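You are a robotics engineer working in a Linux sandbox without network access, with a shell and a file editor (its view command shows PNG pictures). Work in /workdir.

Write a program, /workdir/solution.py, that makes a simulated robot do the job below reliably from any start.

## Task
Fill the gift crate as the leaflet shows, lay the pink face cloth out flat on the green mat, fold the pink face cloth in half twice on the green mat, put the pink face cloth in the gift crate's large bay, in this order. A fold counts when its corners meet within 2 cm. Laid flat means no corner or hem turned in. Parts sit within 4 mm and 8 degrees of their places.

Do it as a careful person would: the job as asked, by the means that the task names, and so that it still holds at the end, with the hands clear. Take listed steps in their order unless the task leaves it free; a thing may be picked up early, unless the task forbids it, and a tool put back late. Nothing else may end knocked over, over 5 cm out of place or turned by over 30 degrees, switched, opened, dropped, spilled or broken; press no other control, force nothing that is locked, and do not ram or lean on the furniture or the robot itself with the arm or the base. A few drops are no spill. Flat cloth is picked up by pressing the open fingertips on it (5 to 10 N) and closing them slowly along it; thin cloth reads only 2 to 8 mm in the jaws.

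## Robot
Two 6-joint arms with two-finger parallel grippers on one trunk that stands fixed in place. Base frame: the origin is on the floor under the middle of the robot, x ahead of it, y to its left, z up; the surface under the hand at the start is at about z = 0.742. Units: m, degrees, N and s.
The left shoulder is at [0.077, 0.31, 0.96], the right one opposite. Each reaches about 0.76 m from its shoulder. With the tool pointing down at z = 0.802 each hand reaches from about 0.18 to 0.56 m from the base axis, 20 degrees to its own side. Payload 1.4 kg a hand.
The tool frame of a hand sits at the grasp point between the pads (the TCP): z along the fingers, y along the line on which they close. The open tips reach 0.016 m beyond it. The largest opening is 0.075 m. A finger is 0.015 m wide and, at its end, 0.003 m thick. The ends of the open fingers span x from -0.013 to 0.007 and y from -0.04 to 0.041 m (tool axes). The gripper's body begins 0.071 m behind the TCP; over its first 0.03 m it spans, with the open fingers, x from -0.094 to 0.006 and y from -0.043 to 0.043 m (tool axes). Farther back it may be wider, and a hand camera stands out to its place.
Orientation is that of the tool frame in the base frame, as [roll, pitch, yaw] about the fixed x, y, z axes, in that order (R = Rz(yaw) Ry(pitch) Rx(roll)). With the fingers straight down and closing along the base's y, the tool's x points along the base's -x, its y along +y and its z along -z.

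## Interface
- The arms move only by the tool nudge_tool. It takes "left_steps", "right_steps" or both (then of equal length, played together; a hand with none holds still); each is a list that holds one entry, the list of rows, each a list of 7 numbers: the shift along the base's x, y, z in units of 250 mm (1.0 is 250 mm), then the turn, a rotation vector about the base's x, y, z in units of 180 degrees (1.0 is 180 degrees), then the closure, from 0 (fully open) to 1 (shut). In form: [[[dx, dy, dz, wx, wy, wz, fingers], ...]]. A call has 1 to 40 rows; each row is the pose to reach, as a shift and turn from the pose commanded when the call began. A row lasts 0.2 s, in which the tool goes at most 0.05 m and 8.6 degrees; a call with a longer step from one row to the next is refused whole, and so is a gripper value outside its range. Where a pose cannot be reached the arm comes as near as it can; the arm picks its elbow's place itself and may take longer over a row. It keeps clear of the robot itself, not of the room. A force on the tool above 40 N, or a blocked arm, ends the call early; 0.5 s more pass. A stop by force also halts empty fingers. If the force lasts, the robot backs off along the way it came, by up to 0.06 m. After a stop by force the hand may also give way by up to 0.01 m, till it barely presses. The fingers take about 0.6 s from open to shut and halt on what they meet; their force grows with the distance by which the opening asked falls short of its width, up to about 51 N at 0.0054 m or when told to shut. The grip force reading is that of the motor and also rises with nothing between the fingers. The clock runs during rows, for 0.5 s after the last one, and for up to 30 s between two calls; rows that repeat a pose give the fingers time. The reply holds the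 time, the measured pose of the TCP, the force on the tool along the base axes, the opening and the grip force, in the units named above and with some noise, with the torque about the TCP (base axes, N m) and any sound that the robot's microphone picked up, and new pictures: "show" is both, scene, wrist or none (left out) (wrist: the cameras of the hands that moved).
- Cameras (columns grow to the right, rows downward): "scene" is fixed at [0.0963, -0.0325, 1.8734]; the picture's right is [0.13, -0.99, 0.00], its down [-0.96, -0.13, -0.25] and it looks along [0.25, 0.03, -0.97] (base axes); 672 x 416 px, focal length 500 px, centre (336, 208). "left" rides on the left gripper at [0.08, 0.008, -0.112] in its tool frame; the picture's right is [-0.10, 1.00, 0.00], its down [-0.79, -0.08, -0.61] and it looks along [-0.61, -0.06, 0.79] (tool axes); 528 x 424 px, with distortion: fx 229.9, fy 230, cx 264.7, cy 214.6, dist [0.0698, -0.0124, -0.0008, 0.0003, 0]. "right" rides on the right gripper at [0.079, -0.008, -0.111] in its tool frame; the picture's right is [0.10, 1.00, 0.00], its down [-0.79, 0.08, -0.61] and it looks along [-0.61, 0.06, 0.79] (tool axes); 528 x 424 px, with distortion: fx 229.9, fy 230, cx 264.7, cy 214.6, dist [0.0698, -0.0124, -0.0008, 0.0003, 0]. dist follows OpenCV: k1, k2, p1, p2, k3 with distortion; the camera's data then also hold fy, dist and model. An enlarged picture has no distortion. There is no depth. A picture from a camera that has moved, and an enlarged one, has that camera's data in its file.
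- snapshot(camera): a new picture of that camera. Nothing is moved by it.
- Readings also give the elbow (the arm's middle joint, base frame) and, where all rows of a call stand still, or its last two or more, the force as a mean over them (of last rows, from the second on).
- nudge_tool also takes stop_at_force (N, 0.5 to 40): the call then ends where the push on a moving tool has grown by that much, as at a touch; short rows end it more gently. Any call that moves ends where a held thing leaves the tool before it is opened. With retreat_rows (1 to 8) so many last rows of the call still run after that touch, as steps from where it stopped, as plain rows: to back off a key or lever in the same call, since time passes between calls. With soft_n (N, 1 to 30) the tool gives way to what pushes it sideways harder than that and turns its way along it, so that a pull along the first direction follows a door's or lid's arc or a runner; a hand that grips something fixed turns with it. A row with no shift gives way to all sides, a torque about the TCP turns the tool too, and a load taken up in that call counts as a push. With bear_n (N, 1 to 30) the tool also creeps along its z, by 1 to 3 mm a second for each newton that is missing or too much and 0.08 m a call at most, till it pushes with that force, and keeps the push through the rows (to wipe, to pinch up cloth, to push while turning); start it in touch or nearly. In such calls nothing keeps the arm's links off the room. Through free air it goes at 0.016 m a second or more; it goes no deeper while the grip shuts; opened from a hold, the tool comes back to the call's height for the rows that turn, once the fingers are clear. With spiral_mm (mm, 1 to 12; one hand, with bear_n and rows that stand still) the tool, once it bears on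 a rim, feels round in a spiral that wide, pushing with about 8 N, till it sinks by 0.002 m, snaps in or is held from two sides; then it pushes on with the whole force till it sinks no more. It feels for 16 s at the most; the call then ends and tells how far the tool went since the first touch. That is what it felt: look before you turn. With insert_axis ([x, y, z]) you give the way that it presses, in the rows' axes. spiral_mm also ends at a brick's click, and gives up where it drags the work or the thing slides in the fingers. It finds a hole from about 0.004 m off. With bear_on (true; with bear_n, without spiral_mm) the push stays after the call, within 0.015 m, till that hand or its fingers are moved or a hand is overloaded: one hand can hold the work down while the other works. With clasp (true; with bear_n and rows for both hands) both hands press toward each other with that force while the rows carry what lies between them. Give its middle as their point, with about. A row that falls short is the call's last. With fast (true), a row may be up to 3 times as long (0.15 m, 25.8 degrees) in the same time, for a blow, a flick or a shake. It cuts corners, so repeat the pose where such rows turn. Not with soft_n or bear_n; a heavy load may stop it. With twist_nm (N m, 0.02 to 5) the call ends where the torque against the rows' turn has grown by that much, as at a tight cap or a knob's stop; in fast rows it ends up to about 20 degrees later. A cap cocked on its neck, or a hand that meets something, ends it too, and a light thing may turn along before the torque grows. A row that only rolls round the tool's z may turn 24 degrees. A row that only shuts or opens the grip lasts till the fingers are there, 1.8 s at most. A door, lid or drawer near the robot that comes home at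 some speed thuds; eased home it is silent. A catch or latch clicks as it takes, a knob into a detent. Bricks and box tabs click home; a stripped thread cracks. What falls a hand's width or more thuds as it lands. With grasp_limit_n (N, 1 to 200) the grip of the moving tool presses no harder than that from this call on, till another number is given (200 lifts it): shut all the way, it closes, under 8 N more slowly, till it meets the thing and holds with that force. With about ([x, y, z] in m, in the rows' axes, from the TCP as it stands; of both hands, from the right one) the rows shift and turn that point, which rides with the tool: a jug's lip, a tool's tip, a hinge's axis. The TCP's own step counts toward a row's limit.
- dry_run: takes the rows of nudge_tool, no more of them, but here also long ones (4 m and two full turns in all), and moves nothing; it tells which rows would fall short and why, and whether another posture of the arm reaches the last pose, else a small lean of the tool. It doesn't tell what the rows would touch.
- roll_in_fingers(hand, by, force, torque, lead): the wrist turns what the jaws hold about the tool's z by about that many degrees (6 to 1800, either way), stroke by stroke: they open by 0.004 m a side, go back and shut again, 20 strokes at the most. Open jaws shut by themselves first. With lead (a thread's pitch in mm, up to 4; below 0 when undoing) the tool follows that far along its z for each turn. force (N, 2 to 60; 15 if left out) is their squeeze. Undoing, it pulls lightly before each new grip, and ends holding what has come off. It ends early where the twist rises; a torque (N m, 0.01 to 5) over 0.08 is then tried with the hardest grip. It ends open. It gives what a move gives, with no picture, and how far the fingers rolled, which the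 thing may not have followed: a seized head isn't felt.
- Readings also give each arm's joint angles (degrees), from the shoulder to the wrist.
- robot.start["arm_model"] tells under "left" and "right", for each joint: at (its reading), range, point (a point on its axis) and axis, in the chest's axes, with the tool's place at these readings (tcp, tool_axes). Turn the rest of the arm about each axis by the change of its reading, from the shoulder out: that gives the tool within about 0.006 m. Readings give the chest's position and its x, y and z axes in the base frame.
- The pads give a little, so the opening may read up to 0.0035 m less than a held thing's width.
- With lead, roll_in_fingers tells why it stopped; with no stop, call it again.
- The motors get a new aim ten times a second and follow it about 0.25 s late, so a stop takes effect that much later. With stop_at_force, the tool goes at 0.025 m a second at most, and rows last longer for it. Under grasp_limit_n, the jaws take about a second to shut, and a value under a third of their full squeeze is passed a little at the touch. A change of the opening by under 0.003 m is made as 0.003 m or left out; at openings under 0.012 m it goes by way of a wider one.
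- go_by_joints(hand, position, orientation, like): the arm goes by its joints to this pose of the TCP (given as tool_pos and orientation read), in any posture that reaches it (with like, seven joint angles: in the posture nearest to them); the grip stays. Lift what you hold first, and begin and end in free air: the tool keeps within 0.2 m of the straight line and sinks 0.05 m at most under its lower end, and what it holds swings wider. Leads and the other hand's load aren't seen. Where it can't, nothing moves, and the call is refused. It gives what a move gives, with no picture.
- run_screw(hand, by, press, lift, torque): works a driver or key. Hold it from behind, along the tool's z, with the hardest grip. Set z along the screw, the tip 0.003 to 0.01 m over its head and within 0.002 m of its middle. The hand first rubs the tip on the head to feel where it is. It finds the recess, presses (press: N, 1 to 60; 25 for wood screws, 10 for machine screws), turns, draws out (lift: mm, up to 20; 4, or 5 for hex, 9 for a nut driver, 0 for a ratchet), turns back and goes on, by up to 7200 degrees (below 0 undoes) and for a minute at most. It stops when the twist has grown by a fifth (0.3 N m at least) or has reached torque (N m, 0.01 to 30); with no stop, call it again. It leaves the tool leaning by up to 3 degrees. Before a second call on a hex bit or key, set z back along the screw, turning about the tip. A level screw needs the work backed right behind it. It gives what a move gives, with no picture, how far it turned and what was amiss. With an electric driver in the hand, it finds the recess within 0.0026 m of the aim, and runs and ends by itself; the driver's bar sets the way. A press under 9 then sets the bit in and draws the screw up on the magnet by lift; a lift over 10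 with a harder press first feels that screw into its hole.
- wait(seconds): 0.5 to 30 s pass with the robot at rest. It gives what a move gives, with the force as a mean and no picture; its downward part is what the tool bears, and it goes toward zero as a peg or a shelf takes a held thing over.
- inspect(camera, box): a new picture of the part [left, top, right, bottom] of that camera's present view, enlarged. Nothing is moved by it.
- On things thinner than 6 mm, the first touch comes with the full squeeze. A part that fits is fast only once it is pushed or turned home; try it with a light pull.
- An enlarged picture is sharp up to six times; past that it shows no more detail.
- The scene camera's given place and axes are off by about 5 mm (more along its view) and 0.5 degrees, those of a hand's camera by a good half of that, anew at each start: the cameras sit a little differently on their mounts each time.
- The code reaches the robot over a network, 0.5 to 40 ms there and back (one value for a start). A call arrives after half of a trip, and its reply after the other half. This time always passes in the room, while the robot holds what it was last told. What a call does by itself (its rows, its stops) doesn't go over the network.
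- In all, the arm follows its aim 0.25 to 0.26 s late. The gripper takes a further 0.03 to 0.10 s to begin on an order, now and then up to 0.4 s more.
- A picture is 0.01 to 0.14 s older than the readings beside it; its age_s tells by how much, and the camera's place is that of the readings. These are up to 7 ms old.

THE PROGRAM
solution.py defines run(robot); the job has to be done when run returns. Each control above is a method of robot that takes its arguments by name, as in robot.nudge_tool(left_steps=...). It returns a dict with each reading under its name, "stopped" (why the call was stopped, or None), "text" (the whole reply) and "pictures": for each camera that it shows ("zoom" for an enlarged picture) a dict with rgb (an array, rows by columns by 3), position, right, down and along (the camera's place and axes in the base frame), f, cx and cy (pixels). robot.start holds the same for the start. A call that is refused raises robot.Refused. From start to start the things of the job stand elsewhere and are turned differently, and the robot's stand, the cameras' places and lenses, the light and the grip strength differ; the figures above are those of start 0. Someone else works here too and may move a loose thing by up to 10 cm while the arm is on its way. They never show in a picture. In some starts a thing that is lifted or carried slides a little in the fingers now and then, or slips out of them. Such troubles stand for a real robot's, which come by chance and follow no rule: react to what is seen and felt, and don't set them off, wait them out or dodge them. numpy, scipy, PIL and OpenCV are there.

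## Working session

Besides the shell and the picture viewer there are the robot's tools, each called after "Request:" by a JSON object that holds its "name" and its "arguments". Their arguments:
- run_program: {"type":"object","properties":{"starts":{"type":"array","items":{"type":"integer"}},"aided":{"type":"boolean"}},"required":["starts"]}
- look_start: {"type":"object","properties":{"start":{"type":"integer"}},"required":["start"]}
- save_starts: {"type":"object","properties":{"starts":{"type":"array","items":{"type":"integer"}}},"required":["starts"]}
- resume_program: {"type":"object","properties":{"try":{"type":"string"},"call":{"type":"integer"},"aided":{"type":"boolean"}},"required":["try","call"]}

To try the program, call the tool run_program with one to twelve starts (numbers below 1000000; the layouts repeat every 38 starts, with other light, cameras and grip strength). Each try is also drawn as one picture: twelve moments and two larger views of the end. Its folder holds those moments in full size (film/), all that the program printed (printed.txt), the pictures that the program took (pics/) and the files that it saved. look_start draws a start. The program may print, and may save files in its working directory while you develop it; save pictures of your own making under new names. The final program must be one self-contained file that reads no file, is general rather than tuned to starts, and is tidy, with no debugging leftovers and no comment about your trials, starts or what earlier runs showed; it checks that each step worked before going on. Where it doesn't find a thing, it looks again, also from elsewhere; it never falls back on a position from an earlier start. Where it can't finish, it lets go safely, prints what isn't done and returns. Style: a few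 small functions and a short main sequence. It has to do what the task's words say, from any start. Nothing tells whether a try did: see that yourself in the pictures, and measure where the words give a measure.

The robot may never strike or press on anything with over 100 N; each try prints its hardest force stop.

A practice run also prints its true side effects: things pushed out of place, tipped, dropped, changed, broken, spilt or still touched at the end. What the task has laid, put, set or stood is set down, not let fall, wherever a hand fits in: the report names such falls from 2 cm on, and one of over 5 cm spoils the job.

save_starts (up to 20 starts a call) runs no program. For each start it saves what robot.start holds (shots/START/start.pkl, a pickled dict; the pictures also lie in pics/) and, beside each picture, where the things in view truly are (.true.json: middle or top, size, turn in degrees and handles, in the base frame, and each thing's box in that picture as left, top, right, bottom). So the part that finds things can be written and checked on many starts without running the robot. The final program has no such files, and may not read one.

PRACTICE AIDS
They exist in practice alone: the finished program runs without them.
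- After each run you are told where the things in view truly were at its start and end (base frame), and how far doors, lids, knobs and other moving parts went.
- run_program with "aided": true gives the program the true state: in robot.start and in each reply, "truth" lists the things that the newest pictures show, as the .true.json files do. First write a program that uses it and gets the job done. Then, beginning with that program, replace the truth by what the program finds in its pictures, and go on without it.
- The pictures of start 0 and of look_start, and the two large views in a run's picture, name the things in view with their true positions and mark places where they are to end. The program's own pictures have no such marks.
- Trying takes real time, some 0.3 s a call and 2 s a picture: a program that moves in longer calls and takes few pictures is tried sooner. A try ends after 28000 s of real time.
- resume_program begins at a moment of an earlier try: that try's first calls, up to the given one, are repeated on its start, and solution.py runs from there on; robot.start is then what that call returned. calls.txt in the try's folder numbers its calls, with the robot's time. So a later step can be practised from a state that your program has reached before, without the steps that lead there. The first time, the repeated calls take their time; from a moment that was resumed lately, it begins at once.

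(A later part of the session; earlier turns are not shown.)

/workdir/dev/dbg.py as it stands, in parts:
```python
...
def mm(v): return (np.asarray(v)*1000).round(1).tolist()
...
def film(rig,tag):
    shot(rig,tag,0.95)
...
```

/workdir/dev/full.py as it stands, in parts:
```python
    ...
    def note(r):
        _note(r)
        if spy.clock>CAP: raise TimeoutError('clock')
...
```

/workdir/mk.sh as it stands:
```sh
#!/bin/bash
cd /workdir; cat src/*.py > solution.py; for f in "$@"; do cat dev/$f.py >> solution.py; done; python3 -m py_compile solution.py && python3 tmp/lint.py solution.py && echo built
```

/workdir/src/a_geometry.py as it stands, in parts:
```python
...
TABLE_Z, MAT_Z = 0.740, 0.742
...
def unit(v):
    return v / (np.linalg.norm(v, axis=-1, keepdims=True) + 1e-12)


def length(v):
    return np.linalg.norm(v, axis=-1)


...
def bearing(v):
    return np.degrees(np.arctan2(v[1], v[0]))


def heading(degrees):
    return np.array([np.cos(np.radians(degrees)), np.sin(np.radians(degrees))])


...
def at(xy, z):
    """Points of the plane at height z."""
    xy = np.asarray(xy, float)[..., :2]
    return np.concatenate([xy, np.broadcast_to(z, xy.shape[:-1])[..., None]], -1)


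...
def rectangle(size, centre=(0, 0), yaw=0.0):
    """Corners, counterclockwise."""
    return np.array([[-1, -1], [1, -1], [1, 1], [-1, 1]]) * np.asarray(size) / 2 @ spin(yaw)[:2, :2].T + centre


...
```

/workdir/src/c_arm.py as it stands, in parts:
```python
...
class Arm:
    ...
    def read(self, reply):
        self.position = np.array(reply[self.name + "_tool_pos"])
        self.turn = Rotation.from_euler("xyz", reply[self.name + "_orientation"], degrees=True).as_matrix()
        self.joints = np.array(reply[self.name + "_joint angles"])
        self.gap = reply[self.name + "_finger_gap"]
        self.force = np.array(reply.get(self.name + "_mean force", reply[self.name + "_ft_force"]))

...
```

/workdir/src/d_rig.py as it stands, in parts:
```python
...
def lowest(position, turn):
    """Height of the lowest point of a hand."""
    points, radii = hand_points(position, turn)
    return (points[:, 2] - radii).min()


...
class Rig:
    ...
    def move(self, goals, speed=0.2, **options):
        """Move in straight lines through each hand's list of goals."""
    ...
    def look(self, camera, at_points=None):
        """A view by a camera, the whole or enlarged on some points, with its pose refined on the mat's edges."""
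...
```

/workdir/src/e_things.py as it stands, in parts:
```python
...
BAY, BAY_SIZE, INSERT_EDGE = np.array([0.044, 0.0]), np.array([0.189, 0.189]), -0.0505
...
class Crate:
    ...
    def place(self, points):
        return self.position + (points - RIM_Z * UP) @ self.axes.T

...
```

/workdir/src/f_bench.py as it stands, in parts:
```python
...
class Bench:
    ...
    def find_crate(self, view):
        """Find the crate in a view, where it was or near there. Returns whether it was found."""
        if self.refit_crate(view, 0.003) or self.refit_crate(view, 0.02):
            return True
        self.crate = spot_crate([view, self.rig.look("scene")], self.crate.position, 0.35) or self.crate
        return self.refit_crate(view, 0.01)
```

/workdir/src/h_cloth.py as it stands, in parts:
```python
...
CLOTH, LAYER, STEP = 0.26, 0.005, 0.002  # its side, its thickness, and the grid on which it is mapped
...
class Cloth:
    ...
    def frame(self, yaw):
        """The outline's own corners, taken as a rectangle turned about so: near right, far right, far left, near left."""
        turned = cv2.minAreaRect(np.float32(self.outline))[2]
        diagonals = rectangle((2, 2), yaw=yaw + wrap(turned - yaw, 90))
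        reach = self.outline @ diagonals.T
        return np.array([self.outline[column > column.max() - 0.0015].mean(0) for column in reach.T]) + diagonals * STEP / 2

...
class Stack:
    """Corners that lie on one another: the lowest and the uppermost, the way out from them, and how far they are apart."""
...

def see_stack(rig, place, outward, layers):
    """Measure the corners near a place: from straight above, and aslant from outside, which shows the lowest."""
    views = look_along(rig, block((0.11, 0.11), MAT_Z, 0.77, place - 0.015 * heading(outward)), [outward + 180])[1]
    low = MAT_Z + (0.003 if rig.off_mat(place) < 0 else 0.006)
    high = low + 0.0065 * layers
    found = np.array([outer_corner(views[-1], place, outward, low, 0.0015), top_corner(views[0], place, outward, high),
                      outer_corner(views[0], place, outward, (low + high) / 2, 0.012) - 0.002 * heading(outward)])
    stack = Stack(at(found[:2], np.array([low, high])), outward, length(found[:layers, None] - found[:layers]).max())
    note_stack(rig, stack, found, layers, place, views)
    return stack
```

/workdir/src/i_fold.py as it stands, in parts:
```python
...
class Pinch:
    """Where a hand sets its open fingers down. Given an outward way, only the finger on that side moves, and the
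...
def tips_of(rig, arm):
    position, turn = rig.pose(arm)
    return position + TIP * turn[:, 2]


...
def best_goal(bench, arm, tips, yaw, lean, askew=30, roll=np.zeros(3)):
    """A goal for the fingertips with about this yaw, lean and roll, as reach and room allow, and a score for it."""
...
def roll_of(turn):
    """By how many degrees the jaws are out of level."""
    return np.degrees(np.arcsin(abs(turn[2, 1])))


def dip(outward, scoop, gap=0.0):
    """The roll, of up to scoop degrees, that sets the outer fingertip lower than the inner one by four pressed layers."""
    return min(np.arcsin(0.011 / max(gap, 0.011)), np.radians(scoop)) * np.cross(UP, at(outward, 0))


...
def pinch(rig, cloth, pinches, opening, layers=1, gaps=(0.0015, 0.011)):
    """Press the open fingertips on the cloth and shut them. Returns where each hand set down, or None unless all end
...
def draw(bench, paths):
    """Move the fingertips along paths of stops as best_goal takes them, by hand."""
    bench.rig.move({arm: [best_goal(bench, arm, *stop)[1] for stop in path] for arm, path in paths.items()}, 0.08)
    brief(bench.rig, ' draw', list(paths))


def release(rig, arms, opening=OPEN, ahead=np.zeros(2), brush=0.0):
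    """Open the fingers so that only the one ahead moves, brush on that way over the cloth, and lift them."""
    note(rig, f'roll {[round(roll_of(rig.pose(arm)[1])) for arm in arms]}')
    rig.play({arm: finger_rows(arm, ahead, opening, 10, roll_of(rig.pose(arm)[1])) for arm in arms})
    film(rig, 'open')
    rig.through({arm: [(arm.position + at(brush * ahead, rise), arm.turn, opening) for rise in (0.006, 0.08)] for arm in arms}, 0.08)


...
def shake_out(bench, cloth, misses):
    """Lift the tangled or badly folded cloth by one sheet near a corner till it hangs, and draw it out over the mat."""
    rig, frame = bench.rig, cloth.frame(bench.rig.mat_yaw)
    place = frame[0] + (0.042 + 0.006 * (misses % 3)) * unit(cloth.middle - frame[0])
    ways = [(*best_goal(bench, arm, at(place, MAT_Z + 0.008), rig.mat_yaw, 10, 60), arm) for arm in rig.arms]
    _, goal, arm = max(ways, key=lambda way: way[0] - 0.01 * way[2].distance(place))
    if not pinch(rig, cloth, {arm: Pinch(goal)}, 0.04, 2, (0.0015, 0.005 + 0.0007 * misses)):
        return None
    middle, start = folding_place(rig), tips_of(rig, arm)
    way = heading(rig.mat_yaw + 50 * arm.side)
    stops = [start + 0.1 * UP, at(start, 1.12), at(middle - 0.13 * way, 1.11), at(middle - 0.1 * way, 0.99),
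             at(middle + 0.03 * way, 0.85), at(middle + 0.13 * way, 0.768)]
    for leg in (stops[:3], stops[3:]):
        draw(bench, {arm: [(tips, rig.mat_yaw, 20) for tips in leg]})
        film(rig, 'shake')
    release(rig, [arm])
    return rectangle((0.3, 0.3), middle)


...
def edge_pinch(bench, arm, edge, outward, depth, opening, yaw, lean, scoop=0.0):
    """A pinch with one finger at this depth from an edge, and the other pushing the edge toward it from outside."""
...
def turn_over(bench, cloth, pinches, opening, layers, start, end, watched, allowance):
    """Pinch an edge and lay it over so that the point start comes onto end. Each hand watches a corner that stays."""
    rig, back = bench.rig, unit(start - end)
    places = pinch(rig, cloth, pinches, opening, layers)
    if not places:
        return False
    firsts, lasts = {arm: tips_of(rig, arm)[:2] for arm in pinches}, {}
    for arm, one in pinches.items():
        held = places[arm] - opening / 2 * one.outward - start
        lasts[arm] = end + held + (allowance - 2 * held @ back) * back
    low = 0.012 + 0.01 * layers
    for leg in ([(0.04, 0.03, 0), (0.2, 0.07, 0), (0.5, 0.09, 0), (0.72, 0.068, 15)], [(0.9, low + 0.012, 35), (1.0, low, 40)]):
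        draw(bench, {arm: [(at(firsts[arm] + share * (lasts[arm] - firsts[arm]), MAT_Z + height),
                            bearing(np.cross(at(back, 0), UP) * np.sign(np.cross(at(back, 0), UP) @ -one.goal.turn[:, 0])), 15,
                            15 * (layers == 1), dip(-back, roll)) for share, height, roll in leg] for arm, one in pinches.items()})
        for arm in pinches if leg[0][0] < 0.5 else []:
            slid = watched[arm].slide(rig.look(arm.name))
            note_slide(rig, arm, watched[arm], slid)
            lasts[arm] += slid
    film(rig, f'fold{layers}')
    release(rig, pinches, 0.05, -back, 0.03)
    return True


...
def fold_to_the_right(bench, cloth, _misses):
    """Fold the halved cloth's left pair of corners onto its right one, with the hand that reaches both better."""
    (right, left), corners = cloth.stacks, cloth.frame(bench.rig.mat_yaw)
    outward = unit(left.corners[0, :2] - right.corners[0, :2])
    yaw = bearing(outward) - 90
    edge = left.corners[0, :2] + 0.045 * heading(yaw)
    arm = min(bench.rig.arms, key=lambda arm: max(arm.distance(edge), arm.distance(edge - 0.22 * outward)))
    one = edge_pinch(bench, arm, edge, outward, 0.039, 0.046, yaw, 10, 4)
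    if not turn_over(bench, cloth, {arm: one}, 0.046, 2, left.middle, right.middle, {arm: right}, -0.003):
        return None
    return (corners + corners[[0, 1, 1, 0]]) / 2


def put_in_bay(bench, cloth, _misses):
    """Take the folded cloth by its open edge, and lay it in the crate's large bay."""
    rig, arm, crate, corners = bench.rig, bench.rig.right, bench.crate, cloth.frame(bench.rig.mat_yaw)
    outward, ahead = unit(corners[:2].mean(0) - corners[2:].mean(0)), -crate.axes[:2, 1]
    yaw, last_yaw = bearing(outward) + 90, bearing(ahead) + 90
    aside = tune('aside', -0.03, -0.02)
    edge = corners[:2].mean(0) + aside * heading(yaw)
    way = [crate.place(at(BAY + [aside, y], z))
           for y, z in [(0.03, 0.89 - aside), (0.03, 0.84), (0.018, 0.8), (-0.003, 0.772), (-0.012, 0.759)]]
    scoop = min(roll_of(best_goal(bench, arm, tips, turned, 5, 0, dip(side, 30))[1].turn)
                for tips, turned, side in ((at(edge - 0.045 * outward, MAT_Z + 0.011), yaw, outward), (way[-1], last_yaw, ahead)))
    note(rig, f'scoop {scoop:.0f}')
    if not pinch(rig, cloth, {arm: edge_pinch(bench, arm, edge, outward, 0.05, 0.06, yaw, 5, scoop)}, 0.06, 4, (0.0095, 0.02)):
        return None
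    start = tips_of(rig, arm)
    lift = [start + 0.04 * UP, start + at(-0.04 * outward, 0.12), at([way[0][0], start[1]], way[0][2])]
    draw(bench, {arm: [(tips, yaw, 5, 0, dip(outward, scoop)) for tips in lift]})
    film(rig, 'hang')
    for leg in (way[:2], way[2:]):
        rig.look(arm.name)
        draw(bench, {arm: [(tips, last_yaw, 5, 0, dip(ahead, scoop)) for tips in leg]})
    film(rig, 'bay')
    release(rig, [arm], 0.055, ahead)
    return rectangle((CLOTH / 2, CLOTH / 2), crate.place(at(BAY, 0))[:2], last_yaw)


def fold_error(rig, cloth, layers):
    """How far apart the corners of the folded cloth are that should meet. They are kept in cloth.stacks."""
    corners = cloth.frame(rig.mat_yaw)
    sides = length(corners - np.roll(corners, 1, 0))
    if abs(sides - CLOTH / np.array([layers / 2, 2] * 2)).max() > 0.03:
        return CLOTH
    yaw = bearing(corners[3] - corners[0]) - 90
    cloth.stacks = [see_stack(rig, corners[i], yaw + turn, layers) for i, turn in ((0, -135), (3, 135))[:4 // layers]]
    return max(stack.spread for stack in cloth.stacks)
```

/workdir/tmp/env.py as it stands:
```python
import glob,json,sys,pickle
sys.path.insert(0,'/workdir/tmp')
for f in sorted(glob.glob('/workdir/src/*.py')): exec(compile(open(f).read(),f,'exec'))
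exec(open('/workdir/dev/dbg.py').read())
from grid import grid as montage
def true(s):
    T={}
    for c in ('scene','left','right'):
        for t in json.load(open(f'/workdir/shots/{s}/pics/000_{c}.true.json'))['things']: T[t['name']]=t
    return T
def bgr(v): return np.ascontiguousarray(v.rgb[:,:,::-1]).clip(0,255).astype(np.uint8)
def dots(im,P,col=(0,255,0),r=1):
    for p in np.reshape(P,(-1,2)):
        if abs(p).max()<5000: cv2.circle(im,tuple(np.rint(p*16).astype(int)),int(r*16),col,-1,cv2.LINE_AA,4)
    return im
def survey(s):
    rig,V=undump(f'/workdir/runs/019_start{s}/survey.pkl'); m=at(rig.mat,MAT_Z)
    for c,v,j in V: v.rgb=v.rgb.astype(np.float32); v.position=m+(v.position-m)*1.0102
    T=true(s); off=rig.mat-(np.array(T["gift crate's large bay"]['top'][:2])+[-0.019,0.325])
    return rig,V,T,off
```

```bash
cd /workdir && cat tmp/f5.py; cat src/f_bench.py
```

```text
import sys; sys.path.insert(0,'tmp')
from env import *
import re,ast
R=[]
for d in sorted(glob.glob('/workdir/runs/039_*')+glob.glob('/workdir/runs/04[12]_*')):
  L=open(d+'/log.txt').read().split('\n'); 
  for i in [i for i,l in enumerate(L) if 'film fold2' in l]:
    g=lambda l,k:np.array(ast.literal_eval(re.search(k+r'(\[.*?\])',l)[1]))
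    back=lambda p:next(L[j] for j in range(i,0,-1) if L[j].startswith(p))
    k=next((L[j] for j in range(i,min(i+8,len(L))) if 'STACK 4' in L[j]),None)
    if not k: continue
    rig,(bench,cloth)=undump(d+'/'+back('STATE').split()[1]+'.pkl'); prior=cloth.stacks[0].corners[:,:2]+g(back(' slid'),' ')/1000
    place,outward,layers,offm,V,m=undump(d+f'/k{int(k.split()[0]):03d}.pkl')
    for v in V: v.rgb=v.rgb.astype(np.float32)
    low=MAT_Z+0.003; high=low+0.026; m=m[np.argsort(m[:,2])]
    top=top_corner(V[0],place,outward,high); bot=outer_corner(V[-1],place,outward,low,0.0015); box=outer_corner(V[0], place, outward, (low + high) / 2, 0.012) - 0.002 * heading(outward)
    sp=lambda *P:length(np.array(P)[:,None]-np.array(P)).max()*1000
    R.append([sp(*m[:,:2]),sp(bot,top,box),sp(*prior,top,box),sp(*prior,bot,top,box),sp(prior.mean(0),bot,top,box),sp(bot,bot+prior[1]-prior[0],top,box)])
    print(d[14:].replace('_start','_'),np.round(R[-1]).astype(int),'pri',mi(prior[0]-m[0,:2]),mi(prior[1]-m[1,:2]),'bot',mi(bot-m[0,:2]),'top',mi(top-m[3,:2]),'c',*[mi(p-m[0,:2]) for p in m[1:,:2]])
R=np.array(R); E=R[:,1:]-R[:,:1]; print(E.mean(0).round(1),E.std(0).round(1),E.min(0).round(1))


# ---------------------------------------------------------------- what is known of the table

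STANDING = np.array([0.007, 0.007, 0.0015, 0.7, 0.7, 5])  # doubts about a pose: m along and degrees about its axes
LOOSE, FIXED = np.array([0.003, 0.003, 0.003, 3, 3, 3]), np.array([0.0002, 0.0002, 0.0002, 0.1, 0.1, 0.1])


class Bench:
    """The crate, the parts, and the free room that the latest pictures show between other things."""

    def __init__(self, rig):
        self.rig, self.parts, self.crate = rig, leaflet_parts(), None
        self.seated, self.maps = [], []

    def others(self, part):
        return [other for other in self.parts if other is not part and other.position is not None]

    def apart_from(self, view, part):
        """A view without the other parts that may hide this one."""
        far = np.inf if part is None or part.position is None else length(part.position - view.position) + 0.03
        return view.without([piece for other in self.others(part) for piece in other.pieces
                             if length(other.position - view.position) < far and not (
                                 other in self.seated and part is not None and part.place[2] > other.place[2])])

    def room_map(self, view):
        """A view in which each pixel tells how far it is from anything that is neither table, mat, hand nor part."""
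        view = self.apart_from(view, None)
        ground = np.uint8(is_ground(view.tint(cv2.GaussianBlur(view.rgb, (0, 0), 1.0))) > 0.3)
        ground = cv2.morphologyEx(ground | view.hidden, cv2.MORPH_OPEN, disc(view.f / 60))
        return replace(view, rgb=cv2.distanceTransform(ground, cv2.DIST_L2, 3) - cv2.distanceTransform(1 - ground, cv2.DIST_L2, 3))

    def room(self, points, part):
        """How far these points are at least from everything but this part, which may lie in a hollow of the cloth."""
        seen, z = np.full(points.shape[:-1], -np.inf), points[..., 2]
        for view in self.maps:
            pixels, depth = view.project(points), (points - view.position) @ view.axes[:, 2]
            seen = np.where(view.shows(pixels), np.maximum(seen, view.sample(view.rgb, pixels) * depth / view.f), seen)
        hollow = part.heights.min() + 0.4 * (length((points - part.middle)[..., :2]) - part.size[0] / 2 - 0.01)
        top = np.where(self.rig.off_mat(points) < 0, np.minimum(hollow, SAFE_Z - 0.03), SAFE_Z - 0.01)
        room = np.maximum(np.where(np.isinf(seen), 0.012, seen), np.minimum(z - top, self.rig.off_leaflets(points)))
        local = ((points - self.crate.position) @ self.crate.axes)[..., :2]
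        in_crate = np.where(local[..., 0] < INSERT_EDGE, 3 * (z - INSERT_Z + 0.006),
                            np.maximum(z - RIM_Z, (BAY_SIZE / 2 - abs(local - BAY)).min(-1)))
        beside = self.crate.beyond(points) if self.crate.beyond(part.middle) > 0 else -1
        room = np.where(self.crate.beyond(points) < 0.02, np.maximum(in_crate, beside), room)
        return np.min([room] + [other.distance(points) for other in self.others(part)], 0)

    def survey(self, wanted, attempt=0):
        """Look round for the crate and these parts, by each hand's camera and the fixed one."""
        rig, views = self.rig, []
        lane = at([rig.on_mat(x, y) for x in (-0.15, 0.05, 0.3) for y in (0.15, 0.36)] + [rig.on_mat(-0.1, 0)], MAT_Z)
        middle = at([rig.on_mat(x, y) for x in (-0.17, 0.15) for y in (0.15, -0.2, -0.42)], MAT_Z)
        for arm, points, count in ((rig.left, lane, 4), (rig.right, middle, 3)):
            rig.park(rig.other(arm))
            views += [rig.look(arm.name) for _ in tour(rig, arm, points, count, apart=35 + 10 * attempt)]
        views.append(rig.look("scene", np.r_[lane, middle]))
        for part in wanted:
            part.position = None
        for part in wanted:
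            spot(part, [self.apart_from(view, part) for view in views], rig.on_mat(0.05, 0.05), 0.48)
        self.crate = spot_crate([self.apart_from(view, None) for view in views[-4:]], rig.on_mat(0, -0.2), 0.5) or self.crate
        for part in wanted:
            if part.position is None:
                self.identify(part, views, rig.mat, 0.7)
        self.maps = [self.room_map(view) for view in views]

    def look_round(self, place, size):
        way = self.rig.nearer(place).outward(place)
        return look_along(self.rig, block((size, size), TABLE_Z, 0.82, place[:2]), [way - 50, way + 50])

    def identify(self, part, views, around, radius):
        """Find a part however it lies: by its colour in these views, then by its outline from near by."""
        for place in colour_spots(part, [self.apart_from(view, part) for view in views], around, radius):
            near = [self.apart_from(view, part) for view in self.look_round(place, 0.11)[1]]
            found = pose_near(part, near, place)
            note_found(self.rig, part, place, views, near)
            if found:
                return

    def search(self, part, around):
        """Look for a part that has fallen or been moved near this place."""
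        part.position = None
        self.identify(part, self.look_round(around, 0.2)[0] or [self.rig.look("scene")], around, 0.35)

    def refit(self, view, part, spread=STANDING):
        """Correct a part's pose by a view. Returns whether it is there."""
        view = self.apart_from(view, part)
        found, fit = fit_part(view, part, spread)
        part.fit = fit
        if is_shown(view, found, fit):
            part.position, part.axes = found.position, found.axes
            return True
        return False

    def has_left(self, view, part, spread):
        """Whether a part's outline, its foot aside, lies clearly better elsewhere than within this doubt."""
        view, foot = self.apart_from(view, part), 0.011 * (part.place[2] < INSERT_Z)
        (here, near), (there, free) = (fit_part(view, part, doubt, foot) for doubt in (spread, LOOSE))
        part.fit = near
        note(self.rig, f'  left? {near.score:.2f} {free.score:.2f} {mm(there.position - here.position)} {np.degrees(rotvec(there.axes @ here.axes.T)).round(1)}', view, here)
        apart = length(there.middle - here.middle) + 0.025 * length(rotvec(there.axes @ here.axes.T))
        return near.share < 0.4 or (free.score > near.score + 0.15 and apart > 0.0015)

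    def refit_crate(self, view, shift=0.004):
        """Correct the crate's pose by a view, and with it that of the parts in it. Returns whether it is there."""
        guess = Crate(self.crate.position, level(self.crate.axes))
        crate, fit = guess.fitted(self.apart_from(view, None), (shift, shift, 0.002, 0.7, 0.7, 300 * shift))
        self.fit = fit
        if fit.met.sum() < 50 or fit.share < 0.6:
            return False
        self.crate = crate
        for part in self.seated:
            part.position, part.axes = crate.place(part.place), crate.axes
        return True

    def shows_seated(self, view, part):
        """Whether a view shows a part in its place in the crate."""
        self.refit_crate(view)
        part.position, part.axes = self.crate.place(part.place), self.crate.axes
        return not self.has_left(view, part, (0.001, 0.001, 0.0007, 0.5, 0.5, 1))

    def find_crate(self, view):
        """Find the crate in a view, where it was or near there. Returns whether it was found."""
        if self.refit_crate(view, 0.003) or self.refit_crate(view, 0.02):
            return True
        self.crate = spot_crate([view, self.rig.look("scene")], self.crate.position, 0.35) or self.crate
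        return self.refit_crate(view, 0.01)
```

```bash
cd /workdir && cat src/g_parts.py
```

```text
# ---------------------------------------------------------------- planning how to move a part

PAD = np.array([-0.002, 0.0, 0.008])  # the middle of the finger pads, in tool axes
ROOMY = 0.018
LEANS = (-40, -33, -22, -10, 0, 10, 20, 30, 38, 45, 50, 54, 58)


@dataclass
class Grasp:
    """A tool's pose in a part's frame, and the opening with which it comes and goes."""
    offset: np.ndarray
    turn: np.ndarray
    opening: float

    def on(self, position, axes):
        return position + axes @ self.offset, axes @ self.turn


@dataclass
class Setting:
    """How a held part is set down: on what place, with the jaws along what yaw, and tipped how far about them."""
    place: np.ndarray
    yaw: float
    tip: float = 0.0
    toll: float = 0.0

    def pose(self, part, grasp):
        axes = spin(self.yaw) @ tipped(self.tip) @ spin(-bearing(grasp.turn[:, 1]))
        return self.place - at(axes[:, 2] * part.size[2] / 2, (np.concatenate(part.shape) @ axes[2]).min()), axes


@dataclass
class Plan:
    """How a hand takes a part, where it sets it down, and how much room (m) that leaves."""
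    score: float
    arm: Arm
    goal: Goal = None
    setting: Setting = None


def grasps(part, leans):
    """Ways to take a part, cheapest first: the cost, and the hand as its fingers begin to close."""
    found, bottom, square = [], part.heights.min(), bearing(part.axes[:, 2 if part.is_lying else 1])
    for lean, spare in itertools.product(leans, (0.024, 0.013)):
        opening, ways = min(part.size[0] + spare, OPEN), [(0, 180), [0], [0], [0]]
        if part.is_round and not part.is_lying:
            ways = [np.arange(0, 360, 15 if lean < 45 else 7.5), [0], [0], [0] if lean < 45 else [0, -0.006]]
        elif part.is_round:
            ways[1:3] = (0, -15, 15, -30, 30)[:5 if spare > 0.02 else 3], (0, -15, 15)
        elif not part.is_lying and len(leans) > 1 and opening == OPEN:
            ways[1:] = (0, -12, 12, -22, 22), (0, -12, 12), (0, -0.02, 0.02)
        for yaw, askew, roll, along in itertools.product(*ways):
            ahead = at(heading(square + yaw), 0)
            turn = spin(askew) @ rot(np.radians(roll) * ahead) @ fingers_down(square + yaw, lean)
            tool = part.along(part.grip) + along * ahead - turn @ PAD
            tool[2] = max(tool[2], bottom + 0.004 - (np.concatenate(both_fingers(FINGER_EDGE, opening)) @ turn[2]).min())
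            cost = (1e-4 * abs(lean) + 2e-4 * abs(askew) + 5e-4 * abs(roll) + 0.2 * (0.024 - spare)
                    + (0.7 if part.is_round else 0.1) * abs(along) + 0.04 * abs(turn[:2, 1] @ part.axes[:2, 2]) * (not part.is_lying))
            found.append((cost, Goal(tool, turn, opening)))
    return sorted(found, key=lambda way: way[0])


def as_held(part, tool, turn, opening):
    """The grasp that comes of shutting the jaws at this pose: they turn the part square to them and centre it."""
    jaws, own, grip = turn[:, 1], part.axes[:, 2 if part.is_round else 0], part.along(part.grip)
    along = (own @ jaws) * jaws
    axes = towards(own, own - along if part.is_round else along) @ part.axes
    foot = grip + ((tool - grip) @ jaws) * jaws - part.grip * axes[:, 2]
    return Grasp((tool - foot) @ axes, axes.T @ turn, opening)


def ease(bench, arm, part, tool, turn, opening):
    """The room (m) that a hand has at a part in this pose, less tolls for nearing the joints' limits and for failures."""
    if arm.slack(tool, turn) < -8:
        return -1.0
    read = bench.rig.reading(arm, tool, turn)
    slack = min(arm.slack(*read), arm.slack(read[0] + 0.04 * UP, read[1]))
    points, radii = hand_points(tool, turn, opening)
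    room = min((bench.room(points + np.multiply.outer([0, 0.02, 0.045], UP)[:, None], part) - radii).min(),
               2 * ((points[:, 2] - radii).min() - TABLE_Z) + 0.006, 0.7 * off_stand(*read, opening) + 0.002, ROOMY)
    failures = sum(length(tool - old) < 0.02 and length(rotvec(turn @ old_turn.T)) < 0.3 for old, old_turn in arm.failures)
    return room - 0.0007 * max(9 - slack, 0) - 0.004 * max(-slack, 0) - 1e-5 * abs(arm.inverse(*read)[6]) - 0.012 * failures


def best_setting(bench, arm, part, grasp, settings):
    """The ease of the easiest of these settings for a held part, and that setting."""
    best = (-2.0, None)
    for setting in sorted(settings, key=lambda setting: setting.toll):
        if ROOMY - setting.toll <= best[0]:
            break
        score = ease(bench, arm, part, *grasp.on(*setting.pose(part, grasp)), grasp.opening) - setting.toll
        best = max(best, (score, setting), key=lambda pair: pair[0])
    return best


def best_plan(bench, arm, part, leans, settings):
    """The easiest way for a hand to take a part with one of these leans, and bring it to one of these settings."""
    best, known = Plan(-1.0, arm), {}
    for cost, goal in grasps(part, leans):
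        if ROOMY - cost <= best.score:
            break
        taking = ease(bench, arm, part, goal.position, goal.turn, goal.opening)
        if taking - cost > max(best.score, -0.05):
            held = as_held(part, goal.position, goal.turn, goal.opening)
            key = tuple(np.rint(np.r_[held.turn[2] / 0.06, held.offset @ held.turn / 0.004, held.opening / 0.001]))
            if key not in known:
                known[key] = best_setting(bench, arm, part, held, settings)
            setting_down, setting = known[key]
            score = min(taking, setting_down) - cost + 0.2 * (max(taking, setting_down) - ROOMY)
            if score > best.score:
                best = Plan(score, arm, goal, setting)
    return best


def relay_places(bench, part):
    """Level, free places that both hands reach, away from the table's edge, the roomiest first."""
    rig = bench.rig
    points = grid(np.array([0.4, 0.0]), 0.3, 0.015).reshape(-1, 2)
    beyond = rig.off_mat(points)
    points = at(points, np.where(beyond < 0, MAT_Z, TABLE_Z))
    right, left = (length(points[:, :2] - arm.base[:2]) for arm in (rig.right, rig.left))
    score = (np.minimum(bench.room(points + 0.004 * UP, part), max(part.size[:2]) / 2 + 0.03)
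             - 0.15 * np.maximum(left - 0.45, 0) - np.maximum(right - 0.45, 0) - 0.5 * np.maximum(0.25 - points[:, 0], 0)
             - 0.06 * np.maximum(rig.mat[0] - 0.06 - points[:, 0], 0) - 0.001 * (left + right)
             - (abs(beyond) < max(part.size[:2]) / 2 + 0.004) - (bench.crate.beyond(points) < 0.05))
    places = []
    for i in np.argsort(-score)[:150]:
        if score[i] > score.max() - 0.02 and all(length(points[i] - place) > 0.04 for place in places):
            places.append(points[i])
    return places[:4]


def relay_settings(bench, part, on_side):
    """Ways to set a part down on the table, upright or else on its side, with tolls for what makes the next grasp hard."""
    def hardship(arms, place, yaws, lean, opening):
        return ROOMY - max(ease(bench, arm, part, place, fingers_down(yaw, lean), opening) for arm in arms for yaw in yaws)

    rig, settings = bench.rig, []
    for (rank, place), yaw in itertools.product(enumerate(relay_places(bench, part)), np.arange(0, 360, 15)):
        toll = 0 if part.is_round else hardship([rig.right], place + 0.025 * UP, (yaw + 90, yaw - 90), 0, OPEN)
        settings.append(Setting(place, yaw, 0, 0.001 * rank + toll))
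        if on_side:
            toll = 0.012 + hardship(rig.arms, place + (part.size[1] / 2 + 0.009) * UP, [yaw + 90], 42, part.size[0] + 0.013)
            settings += [Setting(place, yaw, 90, toll), Setting(place, yaw + 180, -90, toll)]
    return settings


def relay_plan(bench, part, relayed=False):
    """How a hand brings a part to a better place on the table. One that lies there already is stood up."""
    best, settings = Plan(-1.0, None), relay_settings(bench, part, part.axes[2, 2] < (-0.7 if relayed else 0.7))
    for arm in sorted(bench.rig.arms, key=lambda arm: arm.distance(part.middle)):
        if best.score < 0.008:
            best = max(best, best_plan(bench, arm, part, LEANS, settings), key=lambda plan: plan.score)
    return best


def crate_plan(bench, part):
    """How the right hand puts a part in its place."""
    if part.axes[2, 2] < 0.99:
        return Plan(-1.0, None)
    yaws = bearing(bench.crate.axes[:, 0]) + np.arange(0, 360, 15 if part.is_round else 180)
    return best_plan(bench, bench.rig.right, part, [0], [Setting(bench.crate.place(part.place), yaw) for yaw in yaws])


# ---------------------------------------------------------------- filling the crate

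class Lost(Exception):
    """A part has left the fingers, or is not where it was."""


def lower(rig, arm, depth, force=5):
    """Go straight down till the hand meets something."""
    end = arm.position - depth * UP
    for limit in (force, 2 * force):
        start = arm.position[2]
        stopped = rig.shift(arm, end - arm.position, stop_at_force=limit)
        if not stopped or arm.position[2] - end[2] < 0.004 or start - arm.position[2] < 0.001:
            break


def holds(arm, part):
    return arm.opening == 0 and abs(arm.gap - part.size[0] + 0.002) < 0.006


def let_go(rig, arm, part, opening):
    rig.fingers(arm, opening, rows=3)
    rig.shift(arm, max(part.heights.max() + 0.04 - rig.pose(arm)[0][2], 0.04) * UP)


def take(bench, part, plan):
    """Pick a part up. Returns how it sits in the hand, or None if it was missed."""
    rig, arm, goal, before = bench.rig, plan.arm, plan.goal, replace(part)
    rise = (part.heights.max() + 0.048 - goal.position[2]) * UP
    rig.park(rig.other(arm))
    rig.travel(arm, goal.position + rise, goal.turn, goal.opening)
    view = rig.look(arm.name)
    there = bench.refit(view, part)
    note(rig, f'hover {there} {mm(part.middle - before.middle)}', view, part)
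    if not there or length(part.middle - before.middle) > 0.015:
        raise Lost
    turned = rot(UP * rotvec(part.axes @ before.axes.T) * (part.is_lying or not part.is_round))
    tool, turn = part.middle + turned @ (goal.position - before.middle), turned @ goal.turn
    rig.settle({arm: Goal(tool + rise - 0.025 * UP, turn)}, 0.002)
    rig.go(arm, tool, turn, stop_at_force=8)
    if rig.pose(arm)[0][2] - tool[2] > 0.004:
        lower(rig, arm, rig.pose(arm)[0][2] - tool[2], 8)
    off = rig.pose(arm)[0] - tool
    if off[2] < 0.007 and length(off[:2]) < 0.008:
        rig.fingers(arm, 0, rows=4)
    note(rig, f'down {mm(off)} gap {arm.gap:.4f}')
    if holds(arm, part):
        return as_held(part, *rig.pose(arm), goal.opening)
    arm.failures.append((tool, turn))
    let_go(rig, arm, part, goal.opening)
    return None


def in_hand(rig, arm, part, grasp):
    """Take a held part's pose from the hand's."""
    tool, turn = rig.pose(arm)
    part.axes = turn @ grasp.turn.T
    part.position = tool - part.axes @ grasp.offset


def look_at_held(bench, arm, part, grasp, enlarged=False):
    """A view of a held part, which gets the pose that this grasp gives it."""
    in_hand(bench.rig, arm, part, grasp)
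    frame = block(np.add(part.size[:2], 0.03), 0, part.size[2]) @ part.axes.T + part.position
    view = bench.rig.look(arm.name, frame if enlarged else None)
    if not holds(arm, part):
        raise Lost
    in_hand(bench.rig, arm, part, grasp)
    return view


def measured_hold(bench, arm, part, grasp):
    """The grasp as an enlarged picture shows it."""
    view = bench.apart_from(look_at_held(bench, arm, part, grasp, enlarged=True), part)
    found, fit = fit_part(view, part, LOOSE * ([1, 1, 1, 0.05, 0.05, 0.05] if part.is_round else 1))
    for spread in (LOOSE, 3 * LOOSE):
        slid, better = fit_part(view, part, spread) if fit.score < 0.85 else (found, fit)
        if better.score > fit.score + 0.12:
            found, fit = slid, better
    if is_shown(view, found, fit):
        part.position, part.axes = found.position, found.axes
    tool, turn = bench.rig.pose(arm)
    new = Grasp(part.axes.T @ (tool - part.position), part.axes.T @ turn, grasp.opening)
    part.fit = fit
    note(bench.rig, f'held {mm(new.offset - grasp.offset)} {np.degrees(rotvec(new.turn @ grasp.turn.T)).round(1)}', view, part)
    return new


def carry(bench, arm, part, grasp, position, axes):
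    """Take a held part over everything on the table to this pose."""
    in_hand(bench.rig, arm, part, grasp)
    hang = max(lowest(*grasp.on(one.position, one.axes)) - one.heights.min()
               for one in (part, replace(part, position=position, axes=axes)))
    bench.rig.travel(arm, *grasp.on(position, axes), floor=SAFE_Z + max(hang, 0), speed=0.18)


def stand(bench, arm, part, grasp, setting=None):
    """Set a held part down on the table: so, or where the hand does not get there, in another way."""
    rig = bench.rig
    for _ in range(3):
        setting = setting or best_setting(bench, arm, part, grasp, relay_settings(bench, part, True))[1]
        position, axes = setting.pose(part, grasp)
        carry(bench, arm, part, grasp, position + 0.03 * UP, axes)
        grasp = measured_hold(bench, arm, part, grasp)
        position, axes = setting.pose(part, grasp)
        tool, turn = grasp.on(position + 0.01 * UP, axes)
        rig.settle({arm: Goal(tool, turn)}, 0.002)
        if length(rig.pose(arm)[0] - tool) < 0.007:
            break
        arm.failures.append(grasp.on(position, axes))
        setting = None
    lower(rig, arm, rig.pose(arm)[0][2] - tool[2] + 0.015)
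    in_hand(rig, arm, part, grasp)
    part.position, part.axes = at(part.position, position[2]), towards(part.axes[:, 2], axes[:, 2]) @ part.axes
    note(rig, f'stood {(rig.pose(arm)[0][2] - tool[2] + 0.01) * 1000:.1f}', None, part)
    let_go(rig, arm, part, grasp.opening)


def free_hand(bench, arm, part):
    """Open a hand, after setting down by touch what it may still hold."""
    rig = bench.rig
    if arm.opening == 0 and arm.gap > 0.008:
        place = relay_places(bench, part)[0]
        turn = spin(arm.outward(place) - arm.outward(arm.position)) @ rig.pose(arm)[1]
        rig.travel(arm, place + 0.13 * UP, turn, floor=SAFE_Z + 0.05)
        lower(rig, arm, 0.13 - TIP)
        part.position = place
        rig.fingers(arm, OPEN, rows=3)
    rig.shift(arm, 0.05 * UP)


def aim(bench, arm, part, grasp):
    """Look at a held part over its place. Returns its way there, or None if it has slid in the fingers."""
    view = look_at_held(bench, arm, part, grasp)
    if not bench.find_crate(view):
        return None
    way = bench.crate.place(part.place) - part.position
    note(bench.rig, f' aim {mm(way)} crate {bench.fit.met.sum()} {bench.fit.share:.2f} z {bench.crate.position[2]:.4f} f {arm.force.round(0)}', None, None)
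    return None if bench.has_left(view, part, FIXED) else way


def lower_in(bench, arm, part, grasp, yaw):
    """Lower a held part into its place, correcting by sight on the way down. Returns whether it is home."""
    rig, depth = bench.rig, max(INSERT_Z - part.place[2], 0)
    for height in (0.02, 0.006, 0.003, 0.003, 0.003, 0.003):
        axes = bench.crate.axes @ spin(yaw) if height > 0.003 else part.axes
        tool, turn = grasp.on(bench.crate.place(part.place) + (depth + height) * UP, axes)
        rig.move({arm: [Goal(tool + max(height, 0.005) * UP, turn), Goal(tool)]}, 0.1,
                 **({"stop_at_force": 12} if height < 0.02 else {}))
        way = aim(bench, arm, part, grasp)
        if way is None:
            return False
        if -way[2] < depth + 0.007 and length(way[:2]) < (0.0007 if depth else 0.0015):
            break
    for _ in range(3):
        before = way[2]
        rig.shift(arm, way * [0.5, 0.5, 1] - 0.001 * UP, stop_at_force=10)
        way = aim(bench, arm, part, grasp)
        if way is None or way[2] > -0.001 or way[2] < before + 0.001:
            break
    return way is not None and way[2] > -0.0055 and length(way[:2]) < 0.003


def insert(bench, arm, part, grasp, setting):
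    """Put a held part in its place in the crate, or if it does not go in, back on the table."""
    yaw = setting.yaw - bearing(grasp.turn[:, 1]) - bearing(bench.crate.axes[:, 0])
    yaw = yaw if part.is_round else 180 * round(yaw / 180)
    for _ in range(4):
        carry(bench, arm, part, grasp, bench.crate.place(part.place + [0.09, 0, 0.05]), bench.crate.axes @ spin(yaw))
        found = bench.find_crate(look_at_held(bench, arm, part, grasp))
        grasp = measured_hold(bench, arm, part, grasp)
        if found and lower_in(bench, arm, part, grasp, yaw):
            let_go(bench.rig, arm, part, min(grasp.opening, part.size[0] + 0.01))
            if not bench.shows_seated(bench.rig.look(arm.name), part):
                raise Lost
            bench.seated.append(part)
            return
    stand(bench, arm, part, grasp)


def make_room_at_crate(bench):
    """Where the crate stands too close to the robot for the hand to fit in between, ease it a little farther off."""
    rig, arm, moved = bench.rig, bench.rig.right, 0.0
    for _ in range(3):
        turn = bench.crate.axes @ fingers_down(-90)
        lack = 0.006 - off_stand(*rig.reading(arm, bench.crate.place(at(POCKET, 0.78)), turn), 0.068)
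        if lack < 0.002 or moved > 0.033:
            return
        before, ahead = bench.crate.position, bench.crate.axes[:, 0]
        start = bench.crate.place(np.array([0.112, 0, 0.757 + TIP]))
        rig.park(rig.left)
        rig.travel(arm, start + 0.03 * UP, bench.crate.axes @ fingers_down(0), 0.05)
        if not bench.refit_crate(rig.look(arm.name), 0.01):
            return
        push = min(lack + 0.004, 0.038 - moved)
        start = bench.crate.place(np.array([0.112, 0, 0.757 + TIP]))
        rig.go(arm, start, stop_at_force=10)
        rig.go(arm, start + (0.016 + push) * ahead, stop_at_force=15)
        rig.move({arm: [Goal(start + push * ahead), Goal(start + push * ahead + 0.06 * UP - 0.05 * ahead)]}, 0.1)
        bench.crate.position = before + push * ahead
        ok = bench.refit_crate(rig.look(arm.name), 0.01)
        moved += (bench.crate.position - before) @ ahead
        note(rig, f'crate lack {lack:.4f} moved {moved:.4f} {ok}', None, None)


def next_move(bench, part, relayed):
    """The part to move, its plan, and what to do with it: into its place, to a better place, or out of this one's way."""
    direct = crate_plan(bench, part)
    if direct.score > (-0.01 if relayed else 0.004):
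        return part, direct, insert
    plan = relay_plan(bench, part, relayed)
    for other in bench.others(part) if max(plan.score, direct.score) < 0 else []:
        if other not in bench.seated and length(other.position - part.position) < 0.16:
            place, other.position = other.position, None
            gain = relay_plan(bench, part, relayed).score - plan.score
            other.position = place
            if gain > 0.004 and (aside := relay_plan(bench, other)).score > plan.score:
                return other, aside, stand
    return (part, direct, insert) if direct.score > plan.score else (part, plan, stand)


def move_part(bench, part, plan, set_down):
    """Carry out a plan. Returns whether it held; a part that is lost on the way is looked for."""
    note_plan(bench, part, plan)
    if plan.goal is None:
        raise Trouble(f"the {part.name} is out of reach")
    try:
        grasp = take(bench, part, plan)
        if grasp:
            set_down(bench, plan.arm, part, grasp, plan.setting)
        return grasp is not None
    except Lost:
        note(bench.rig, 'LOST', None, part)
        free_hand(bench, plan.arm, part)
        bench.search(part, part.position)
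        return False


def fill_crate(bench):
    """Put each part that is not yet in its place there, in the leaflet's order."""
    for part in bench.parts:
        relayed = False
        for attempt in range(12):
            if part.position is None:
                bench.survey([other for other in bench.parts if other not in bench.seated], attempt % 3)
            elif part not in bench.seated:
                moved, *how = next_move(bench, part, relayed)
                relayed = move_part(bench, moved, *how) and moved is part
        if part not in bench.seated:
            raise Trouble(f"the {part.name} is not in its place")


def find_things(bench):
    """Find the mat, the crate and the parts."""
    find_mat(bench.rig)
    bench.rig.look("scene")
    for attempt in range(3):
        bench.survey(bench.parts, attempt)
        if bench.crate:
            make_room_at_crate(bench)
            return
    raise Trouble("the crate was not found")


def check_crate(bench):
    """Find the crate again, and put back any part that no view shows in its place."""
    rig = bench.rig
    for _ in range(2):
        before = bench.crate
        views = look_along(rig, before.place(block(CRATE_SIZE, RIM_Z, 0.82)), [bearing(before.axes[:, 0])])[1]
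        if not any(map(bench.find_crate, views)):
            raise Trouble("the crate was not found")
        if length(bench.crate.position - before.position) < 0.02:
            break
    for part in bench.seated[::-1]:
        covered = any(length(other.place[:2] - part.place[:2]) < 0.01 and other.place[2] > part.place[2] for other in bench.seated)
        if not covered and not any(bench.shows_seated(view, part) for view in views):
            note(rig, 'UNSEATED ' + part.name)
            bench.seated.remove(part)
            part.position = None
    fill_crate(bench)
```

```bash
cd /workdir && ./mk.sh dbg full && timeout 500 python3 tmp/f5.py 2>&1 | cut -c1-170
```

```text
built
039_1 [17 18 24 24 18 24] pri [0,10] [12,7] bot [1,1] top [-1,2] c [11,-1] [9,10] [10,14]
039_1 [12  9 10 10  9 14] pri [0,5] [-2,1] bot [1,1] top [0,0] c [10,-2] [11,-1] [2,7]
039_13 [11 12 12 12 12 12] pri [-4,4] [2,4] bot [-3,3] top [-2,4] c [4,-4] [9,-7] [10,3]
039_13 [16 10 21 21 12 21] pri [-4,12] [1,11] bot [-3,4] top [-3,4] c [16,-3] [9,0] [9,4]
039_14 [21 17 17 17 17 17] pri [-1,1] [4,1] bot [-1,-1] top [-1,2] c [2,-1] [14,-5] [0,10]
039_14 [19 18 23 23 18 23] pri [2,8] [6,6] bot [1,0] top [0,0] c [18,-3] [14,7] [12,15]
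039_17 [16 16 17 17 16 16] pri [1,1] [6,1] bot [1,-1] top [0,2] c [2,-2] [4,-15] [6,-8]
039_17 [22 19 26 26 19 26] pri [0,4] [5,4] bot [1,0] top [-1,2] c [21,-1] [20,8] [11,14]
039_2 [11 13 15 15 13 17] pri [3,-1] [9,-3] bot [4,-3] top [3,-2] c [5,-2] [8,-1] [3,9]
039_2 [16 10 14 14 10 16] pri [4,0] [2,-2] bot [5,-3] top [3,-5] c [12,-3] [11,1] [0,8]
039_23 [10  9 14 14 10 16] pri [-1,1] [3,1] bot [1,0] top [-1,2] c [4,-2] [0,-3] [-3,5]
039_23 [16 14 20 20 14 20] pri [0,0] [4,0] bot [1,0] top [0,1] c [14,-8] [12,-3] [9,3]
039_33 [11  8 11 11  8 13] pri [-2,1] [0,1] bot [0,0] top [0,1] c [6,-2] [-1,-2] [-2,5]
039_33 [16 10 12 12 10 12] pri [2,3] [3,2] bot [1,0] top [0,0] c [10,-4] [14,-7] [5,5]
039_5 [14 12 14 14 12 18] pri [-1,4] [3,4] bot [0,0] top [-1,0] c [5,-6] [2,-6] [-3,6]
041_0 [ 7  9 10 10  9 12] pri [0,3] [5,1] bot [0,0] top [-1,2] c [2,-4] [1,-2] [1,3]
041_11 [ 9 10 13 13 10 13] pri [-3,2] [3,2] bot [0,0] top [0,0] c [6,-6] [-2,-1] [5,2]
041_14 [14 16 16 16 16 16] pri [-1,1] [4,0] bot [0,0] top [-1,1] c [2,-3] [5,-1] [8,10]
041_18 [18 21 21 21 21 22] pri [-1,0] [3,-1] bot [1,-3] top [0,2] c [1,-5] [2,-4] [10,11]
041_18 [14 14 17 17 14 17] pri [0,0] [6,-1] bot [0,0] top [0,1] c [10,-4] [9,-3] [13,4]
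041_2 [11 10 12 12 10 12] pri [5,-1] [5,-2] bot [5,-3] top [3,-4] c [11,-3] [7,-2] [8,6]
041_20 [21 16 23 23 17 16] pri [-2,1] [3,1] bot [-11,5] top [-1,2] c [4,-9] [-15,1] [3,0]
041_4 [12 14 14 14 14 14] pri [0,2] [7,0] bot [1,1] top [0,2] c [-2,0] [3,-5] [0,7]
041_5 [ 9 11 11 11 11 13] pri [-1,2] [4,1] bot [0,0] top [-1,3] c [3,-4] [-2,-6] [1,3]
041_6 [13 10 10 10 10 10] pri [-5,4] [0,3] bot [-3,2] top [-4,5] c [-1,-3] [10,-8] [6,1]
041_7 [17 22 22 22 22 22] pri [-2,2] [2,1] bot [1,1] top [-1,5] c [1,-3] [1,4] [8,13]
041_9 [10 13 15 15 13 13] pri [-4,7] [-1,6] bot [1,0] top [-1,1] c [6,-7] [0,1] [9,3]
042_0 [24 26 26 26 26 26] pri [-1,1] [2,1] bot [0,-1] top [-2,3] c [4,-4] [5,-1] [18,15]
042_11 [24 18 23 23 18 27] pri [-4,1] [0,1] bot [0,0] top [-1,-1] c [5,-6] [-6,0] [-9,13]
042_12 [10 10 15 15 10 15] pri [-6,6] [-1,4] bot [-4,4] top [-5,4] c [9,-3] [3,-1] [10,2]
042_14 [14 15 15 15 15 15] pri [0,2] [6,1] bot [0,-1] top [-1,2] c [0,-1] [4,-4] [11,7]
042_15 [30 31 31 31 31 32] pri [-2,1] [3,0] bot [-4,0] top [2,1] c [-6,-3] [-4,8] [11,22]
042_19 [24 16 29 29 28 22] pri [-2,5] [6,26] bot [2,-21] top [0,-1] c [0,-22] [2,2] [-8,-8]
042_20 [21 23 24 24 23 28] pri [-2,3] [10,0] bot [0,-1] top [-1,0] c [8,-8] [3,3] [8,13]
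042_21 [17 16 16 16 16 16] pri [-2,5] [-1,4] bot [-3,4] top [-4,5] c [-3,0] [12,-7] [6,7]
042_3 [13 12 13 13 12 12] pri [-1,2] [3,1] bot [0,0] top [-1,1] c [6,-2] [10,-2] [12,4]
042_5 [10  7 14 14  7 14] pri [-1,2] [4,2] bot [1,0] top [-2,1] c [6,-8] [2,-8] [3,-2]
042_6 [18 19 19 19 19 19] pri [-4,4] [9,1] bot [-4,4] top [-3,4] c [-3,5] [6,5] [6,17]
[-1.   1.8  1.8 -0.6  2.1] [3.  2.5 2.4 2.7 2.9] [-8.5 -3.8 -3.4 -6.5 -5.7]
```

```bash
cd /workdir && cp -r src tmp/src_before_047 && python3 - <<'E'
import re
def sub(f,a,b,n=1):
    s=open(f).read(); assert s.count(a)>=1,(f,a); open(f,'w').write(s.replace(a,b)); 
f='src/i_fold.py'
s=open(f).read()
i=s.index('def put_in_bay'); j=s.index('def fold_error')
s=s[:i]+'''def put_in_bay(bench, cloth, _misses):
    """Take the folded cloth by its open edge, and draw it low over the rim into the large bay, so that it stays taut."""
    rig, arm, crate, corners = bench.rig, bench.rig.right, bench.crate, cloth.frame(bench.rig.mat_yaw)
    outward, ahead = unit(corners[:2].mean(0) - corners[2:].mean(0)), -crate.axes[:2, 1]
    yaw, last_yaw = bearing(outward) + 90, bearing(ahead) + 90
    edge = corners[:2].mean(0) - 0.02 * heading(yaw)
    way = [crate.place(at(BAY + [-0.015, y], z))
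           for y, z in [(0.15, 0.795), (0.09, 0.8), (0.05, 0.785), (0.003, 0.767), (-0.022, 0.759)]]
    scoop = min(roll_of(best_goal(bench, arm, tips, turned, 5, 0, dip(side, 30))[1].turn)
                for tips, turned, side in ((at(edge - 0.045 * outward, MAT_Z + 0.011), yaw, outward), (way[-1], last_yaw, ahead)))
    note(rig, f'scoop {scoop:.0f}')
    if not pinch(rig, cloth, {arm: edge_pinch(bench, arm, edge, outward, 0.05, 0.06, yaw, 5, scoop)}, 0.06, 4, (0.0095, 0.02)):
        return None
    stops = [(tips, last_yaw, 5, 0, dip(ahead, max(scoop - less, 0))) for tips, less in zip(way, (25, 25, 10, 0, 0))]
    draw(bench, {arm: [(tips_of(rig, arm) + at(0.01 * outward, 0.02), yaw, 5, 0, dip(outward, max(scoop - 10, 0))), stops[0]]})
    film(rig, 'hang')
    before = crate.position
    if not bench.find_crate(rig.look(arm.name)):
        note(rig, 'crate not seen')
    note(rig, f'crate moved {mm(bench.crate.position - before)}')
    draw(bench, {arm: stops[1:]})
    film(rig, 'bay')
    release(rig, [arm], 0.055, ahead)
    return rectangle((CLOTH / 2, CLOTH / 2), crate.place(at(BAY, 0))[:2], last_yaw)


'''+s[j:]
open(f,'w').write(s)
sub(f,'{arm: right}, -0.003)','{arm: right}, -0.0055 - 0.002 * arm.side)')
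sub(f,'''            lasts[arm] += slid
''','''            lasts[arm] += slid
            watched[arm].corners[:, :2] += slid
''')
sub(f,'def fold_error(rig, cloth, layers):','def fold_error(rig, cloth, layers, covered):')
sub(f,'see_stack(rig, corners[i], yaw + turn, layers) for','see_stack(rig, corners[i], yaw + turn, layers, covered) for')
sub(f,'{arm: Pinch(goal)}, 0.04, 2, (0.0015, 0.005 + 0.0007 * misses))','{arm: Pinch(goal)}, min(0.03 + 0.005 * misses, 0.06), 2, (0.0015, 0.03))')
sub(f,'''    bench.rig.move({arm: [best_goal(bench, arm, *stop)[1] for stop in path] for arm, path in paths.items()}, 0.08)
''','''    stopped = bench.rig.move({arm: [best_goal(bench, arm, *stop)[1] for stop in path] for arm, path in paths.items()}, 0.08)
''')
f='src/h_cloth.py'
sub(f,'''def see_stack(rig, place, outward, layers):
    """Measure the corners near a place: from straight above, and aslant from outside, which shows the lowest."""''','''def see_stack(rig, place, outward, layers, covered):
    """Measure the corners near a place: from straight above, and aslant from outside, which shows the lowest. Those that
    were seen there before they were covered count too."""''')
sub(f,'''    stack = Stack(at(found[:2], np.array([low, high])), outward, length(found[:layers, None] - found[:layers]).max())
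''','''    corners = np.array([*found[:layers], *(corner for corner in covered if length(corner - found[0]) < 0.035)])
    stack = Stack(at(found[:2], np.array([low, high])), outward, length(corners[:, None] - corners).max())
''')
E
grep -n "stopped" dev/*.py | head; grep -h -o "draw [A-Za-z][^\[]*" runs/04[12]_*/log.txt | sed 's/[0-9.]\+/N/g' | sort | uniq -c | sort -rn | head -20
```

```text
dev/base.py:51:            if r['stopped']: break
dev/dbg.py:43:    log(tag,(rig.robot.last.get('stopped') or '')[:70] if 'touch' not in tag else '',*[f"{a.name[0]} {mi(rig.pose(a)[0]+TIP*rig.pose(a)[1][:,2])} f{mi(a.force/1000)} gap{a.gap*1000:.1f}" for a in arms or rig.arms])
dev/e1.py:9:        print(p,'err',*g.err('right',p,R),r['right_ft_force'],r['right_joint angles'],r['stopped'],r['clock'],round(time.time()-t0,1))
dev/e1.py:16:    r=g.to('right',p-[0,0,0.06],R,base='cmd',stop_at_force=4,show='wrist'); print(r['text'],r['stopped'],round(time.time()-t0,1))
dev/e2.py:16:            if r['stopped']: print(h,n,r['stopped'])
      5 draw stopped in row N (left hand): the force on the tool passed its limit a l 
      1 draw stopped in row N (right hand): the held thing left the tool; the comm l 
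      1 draw stopped in row N (left hand): the force on the tool passed its limit  l 
```

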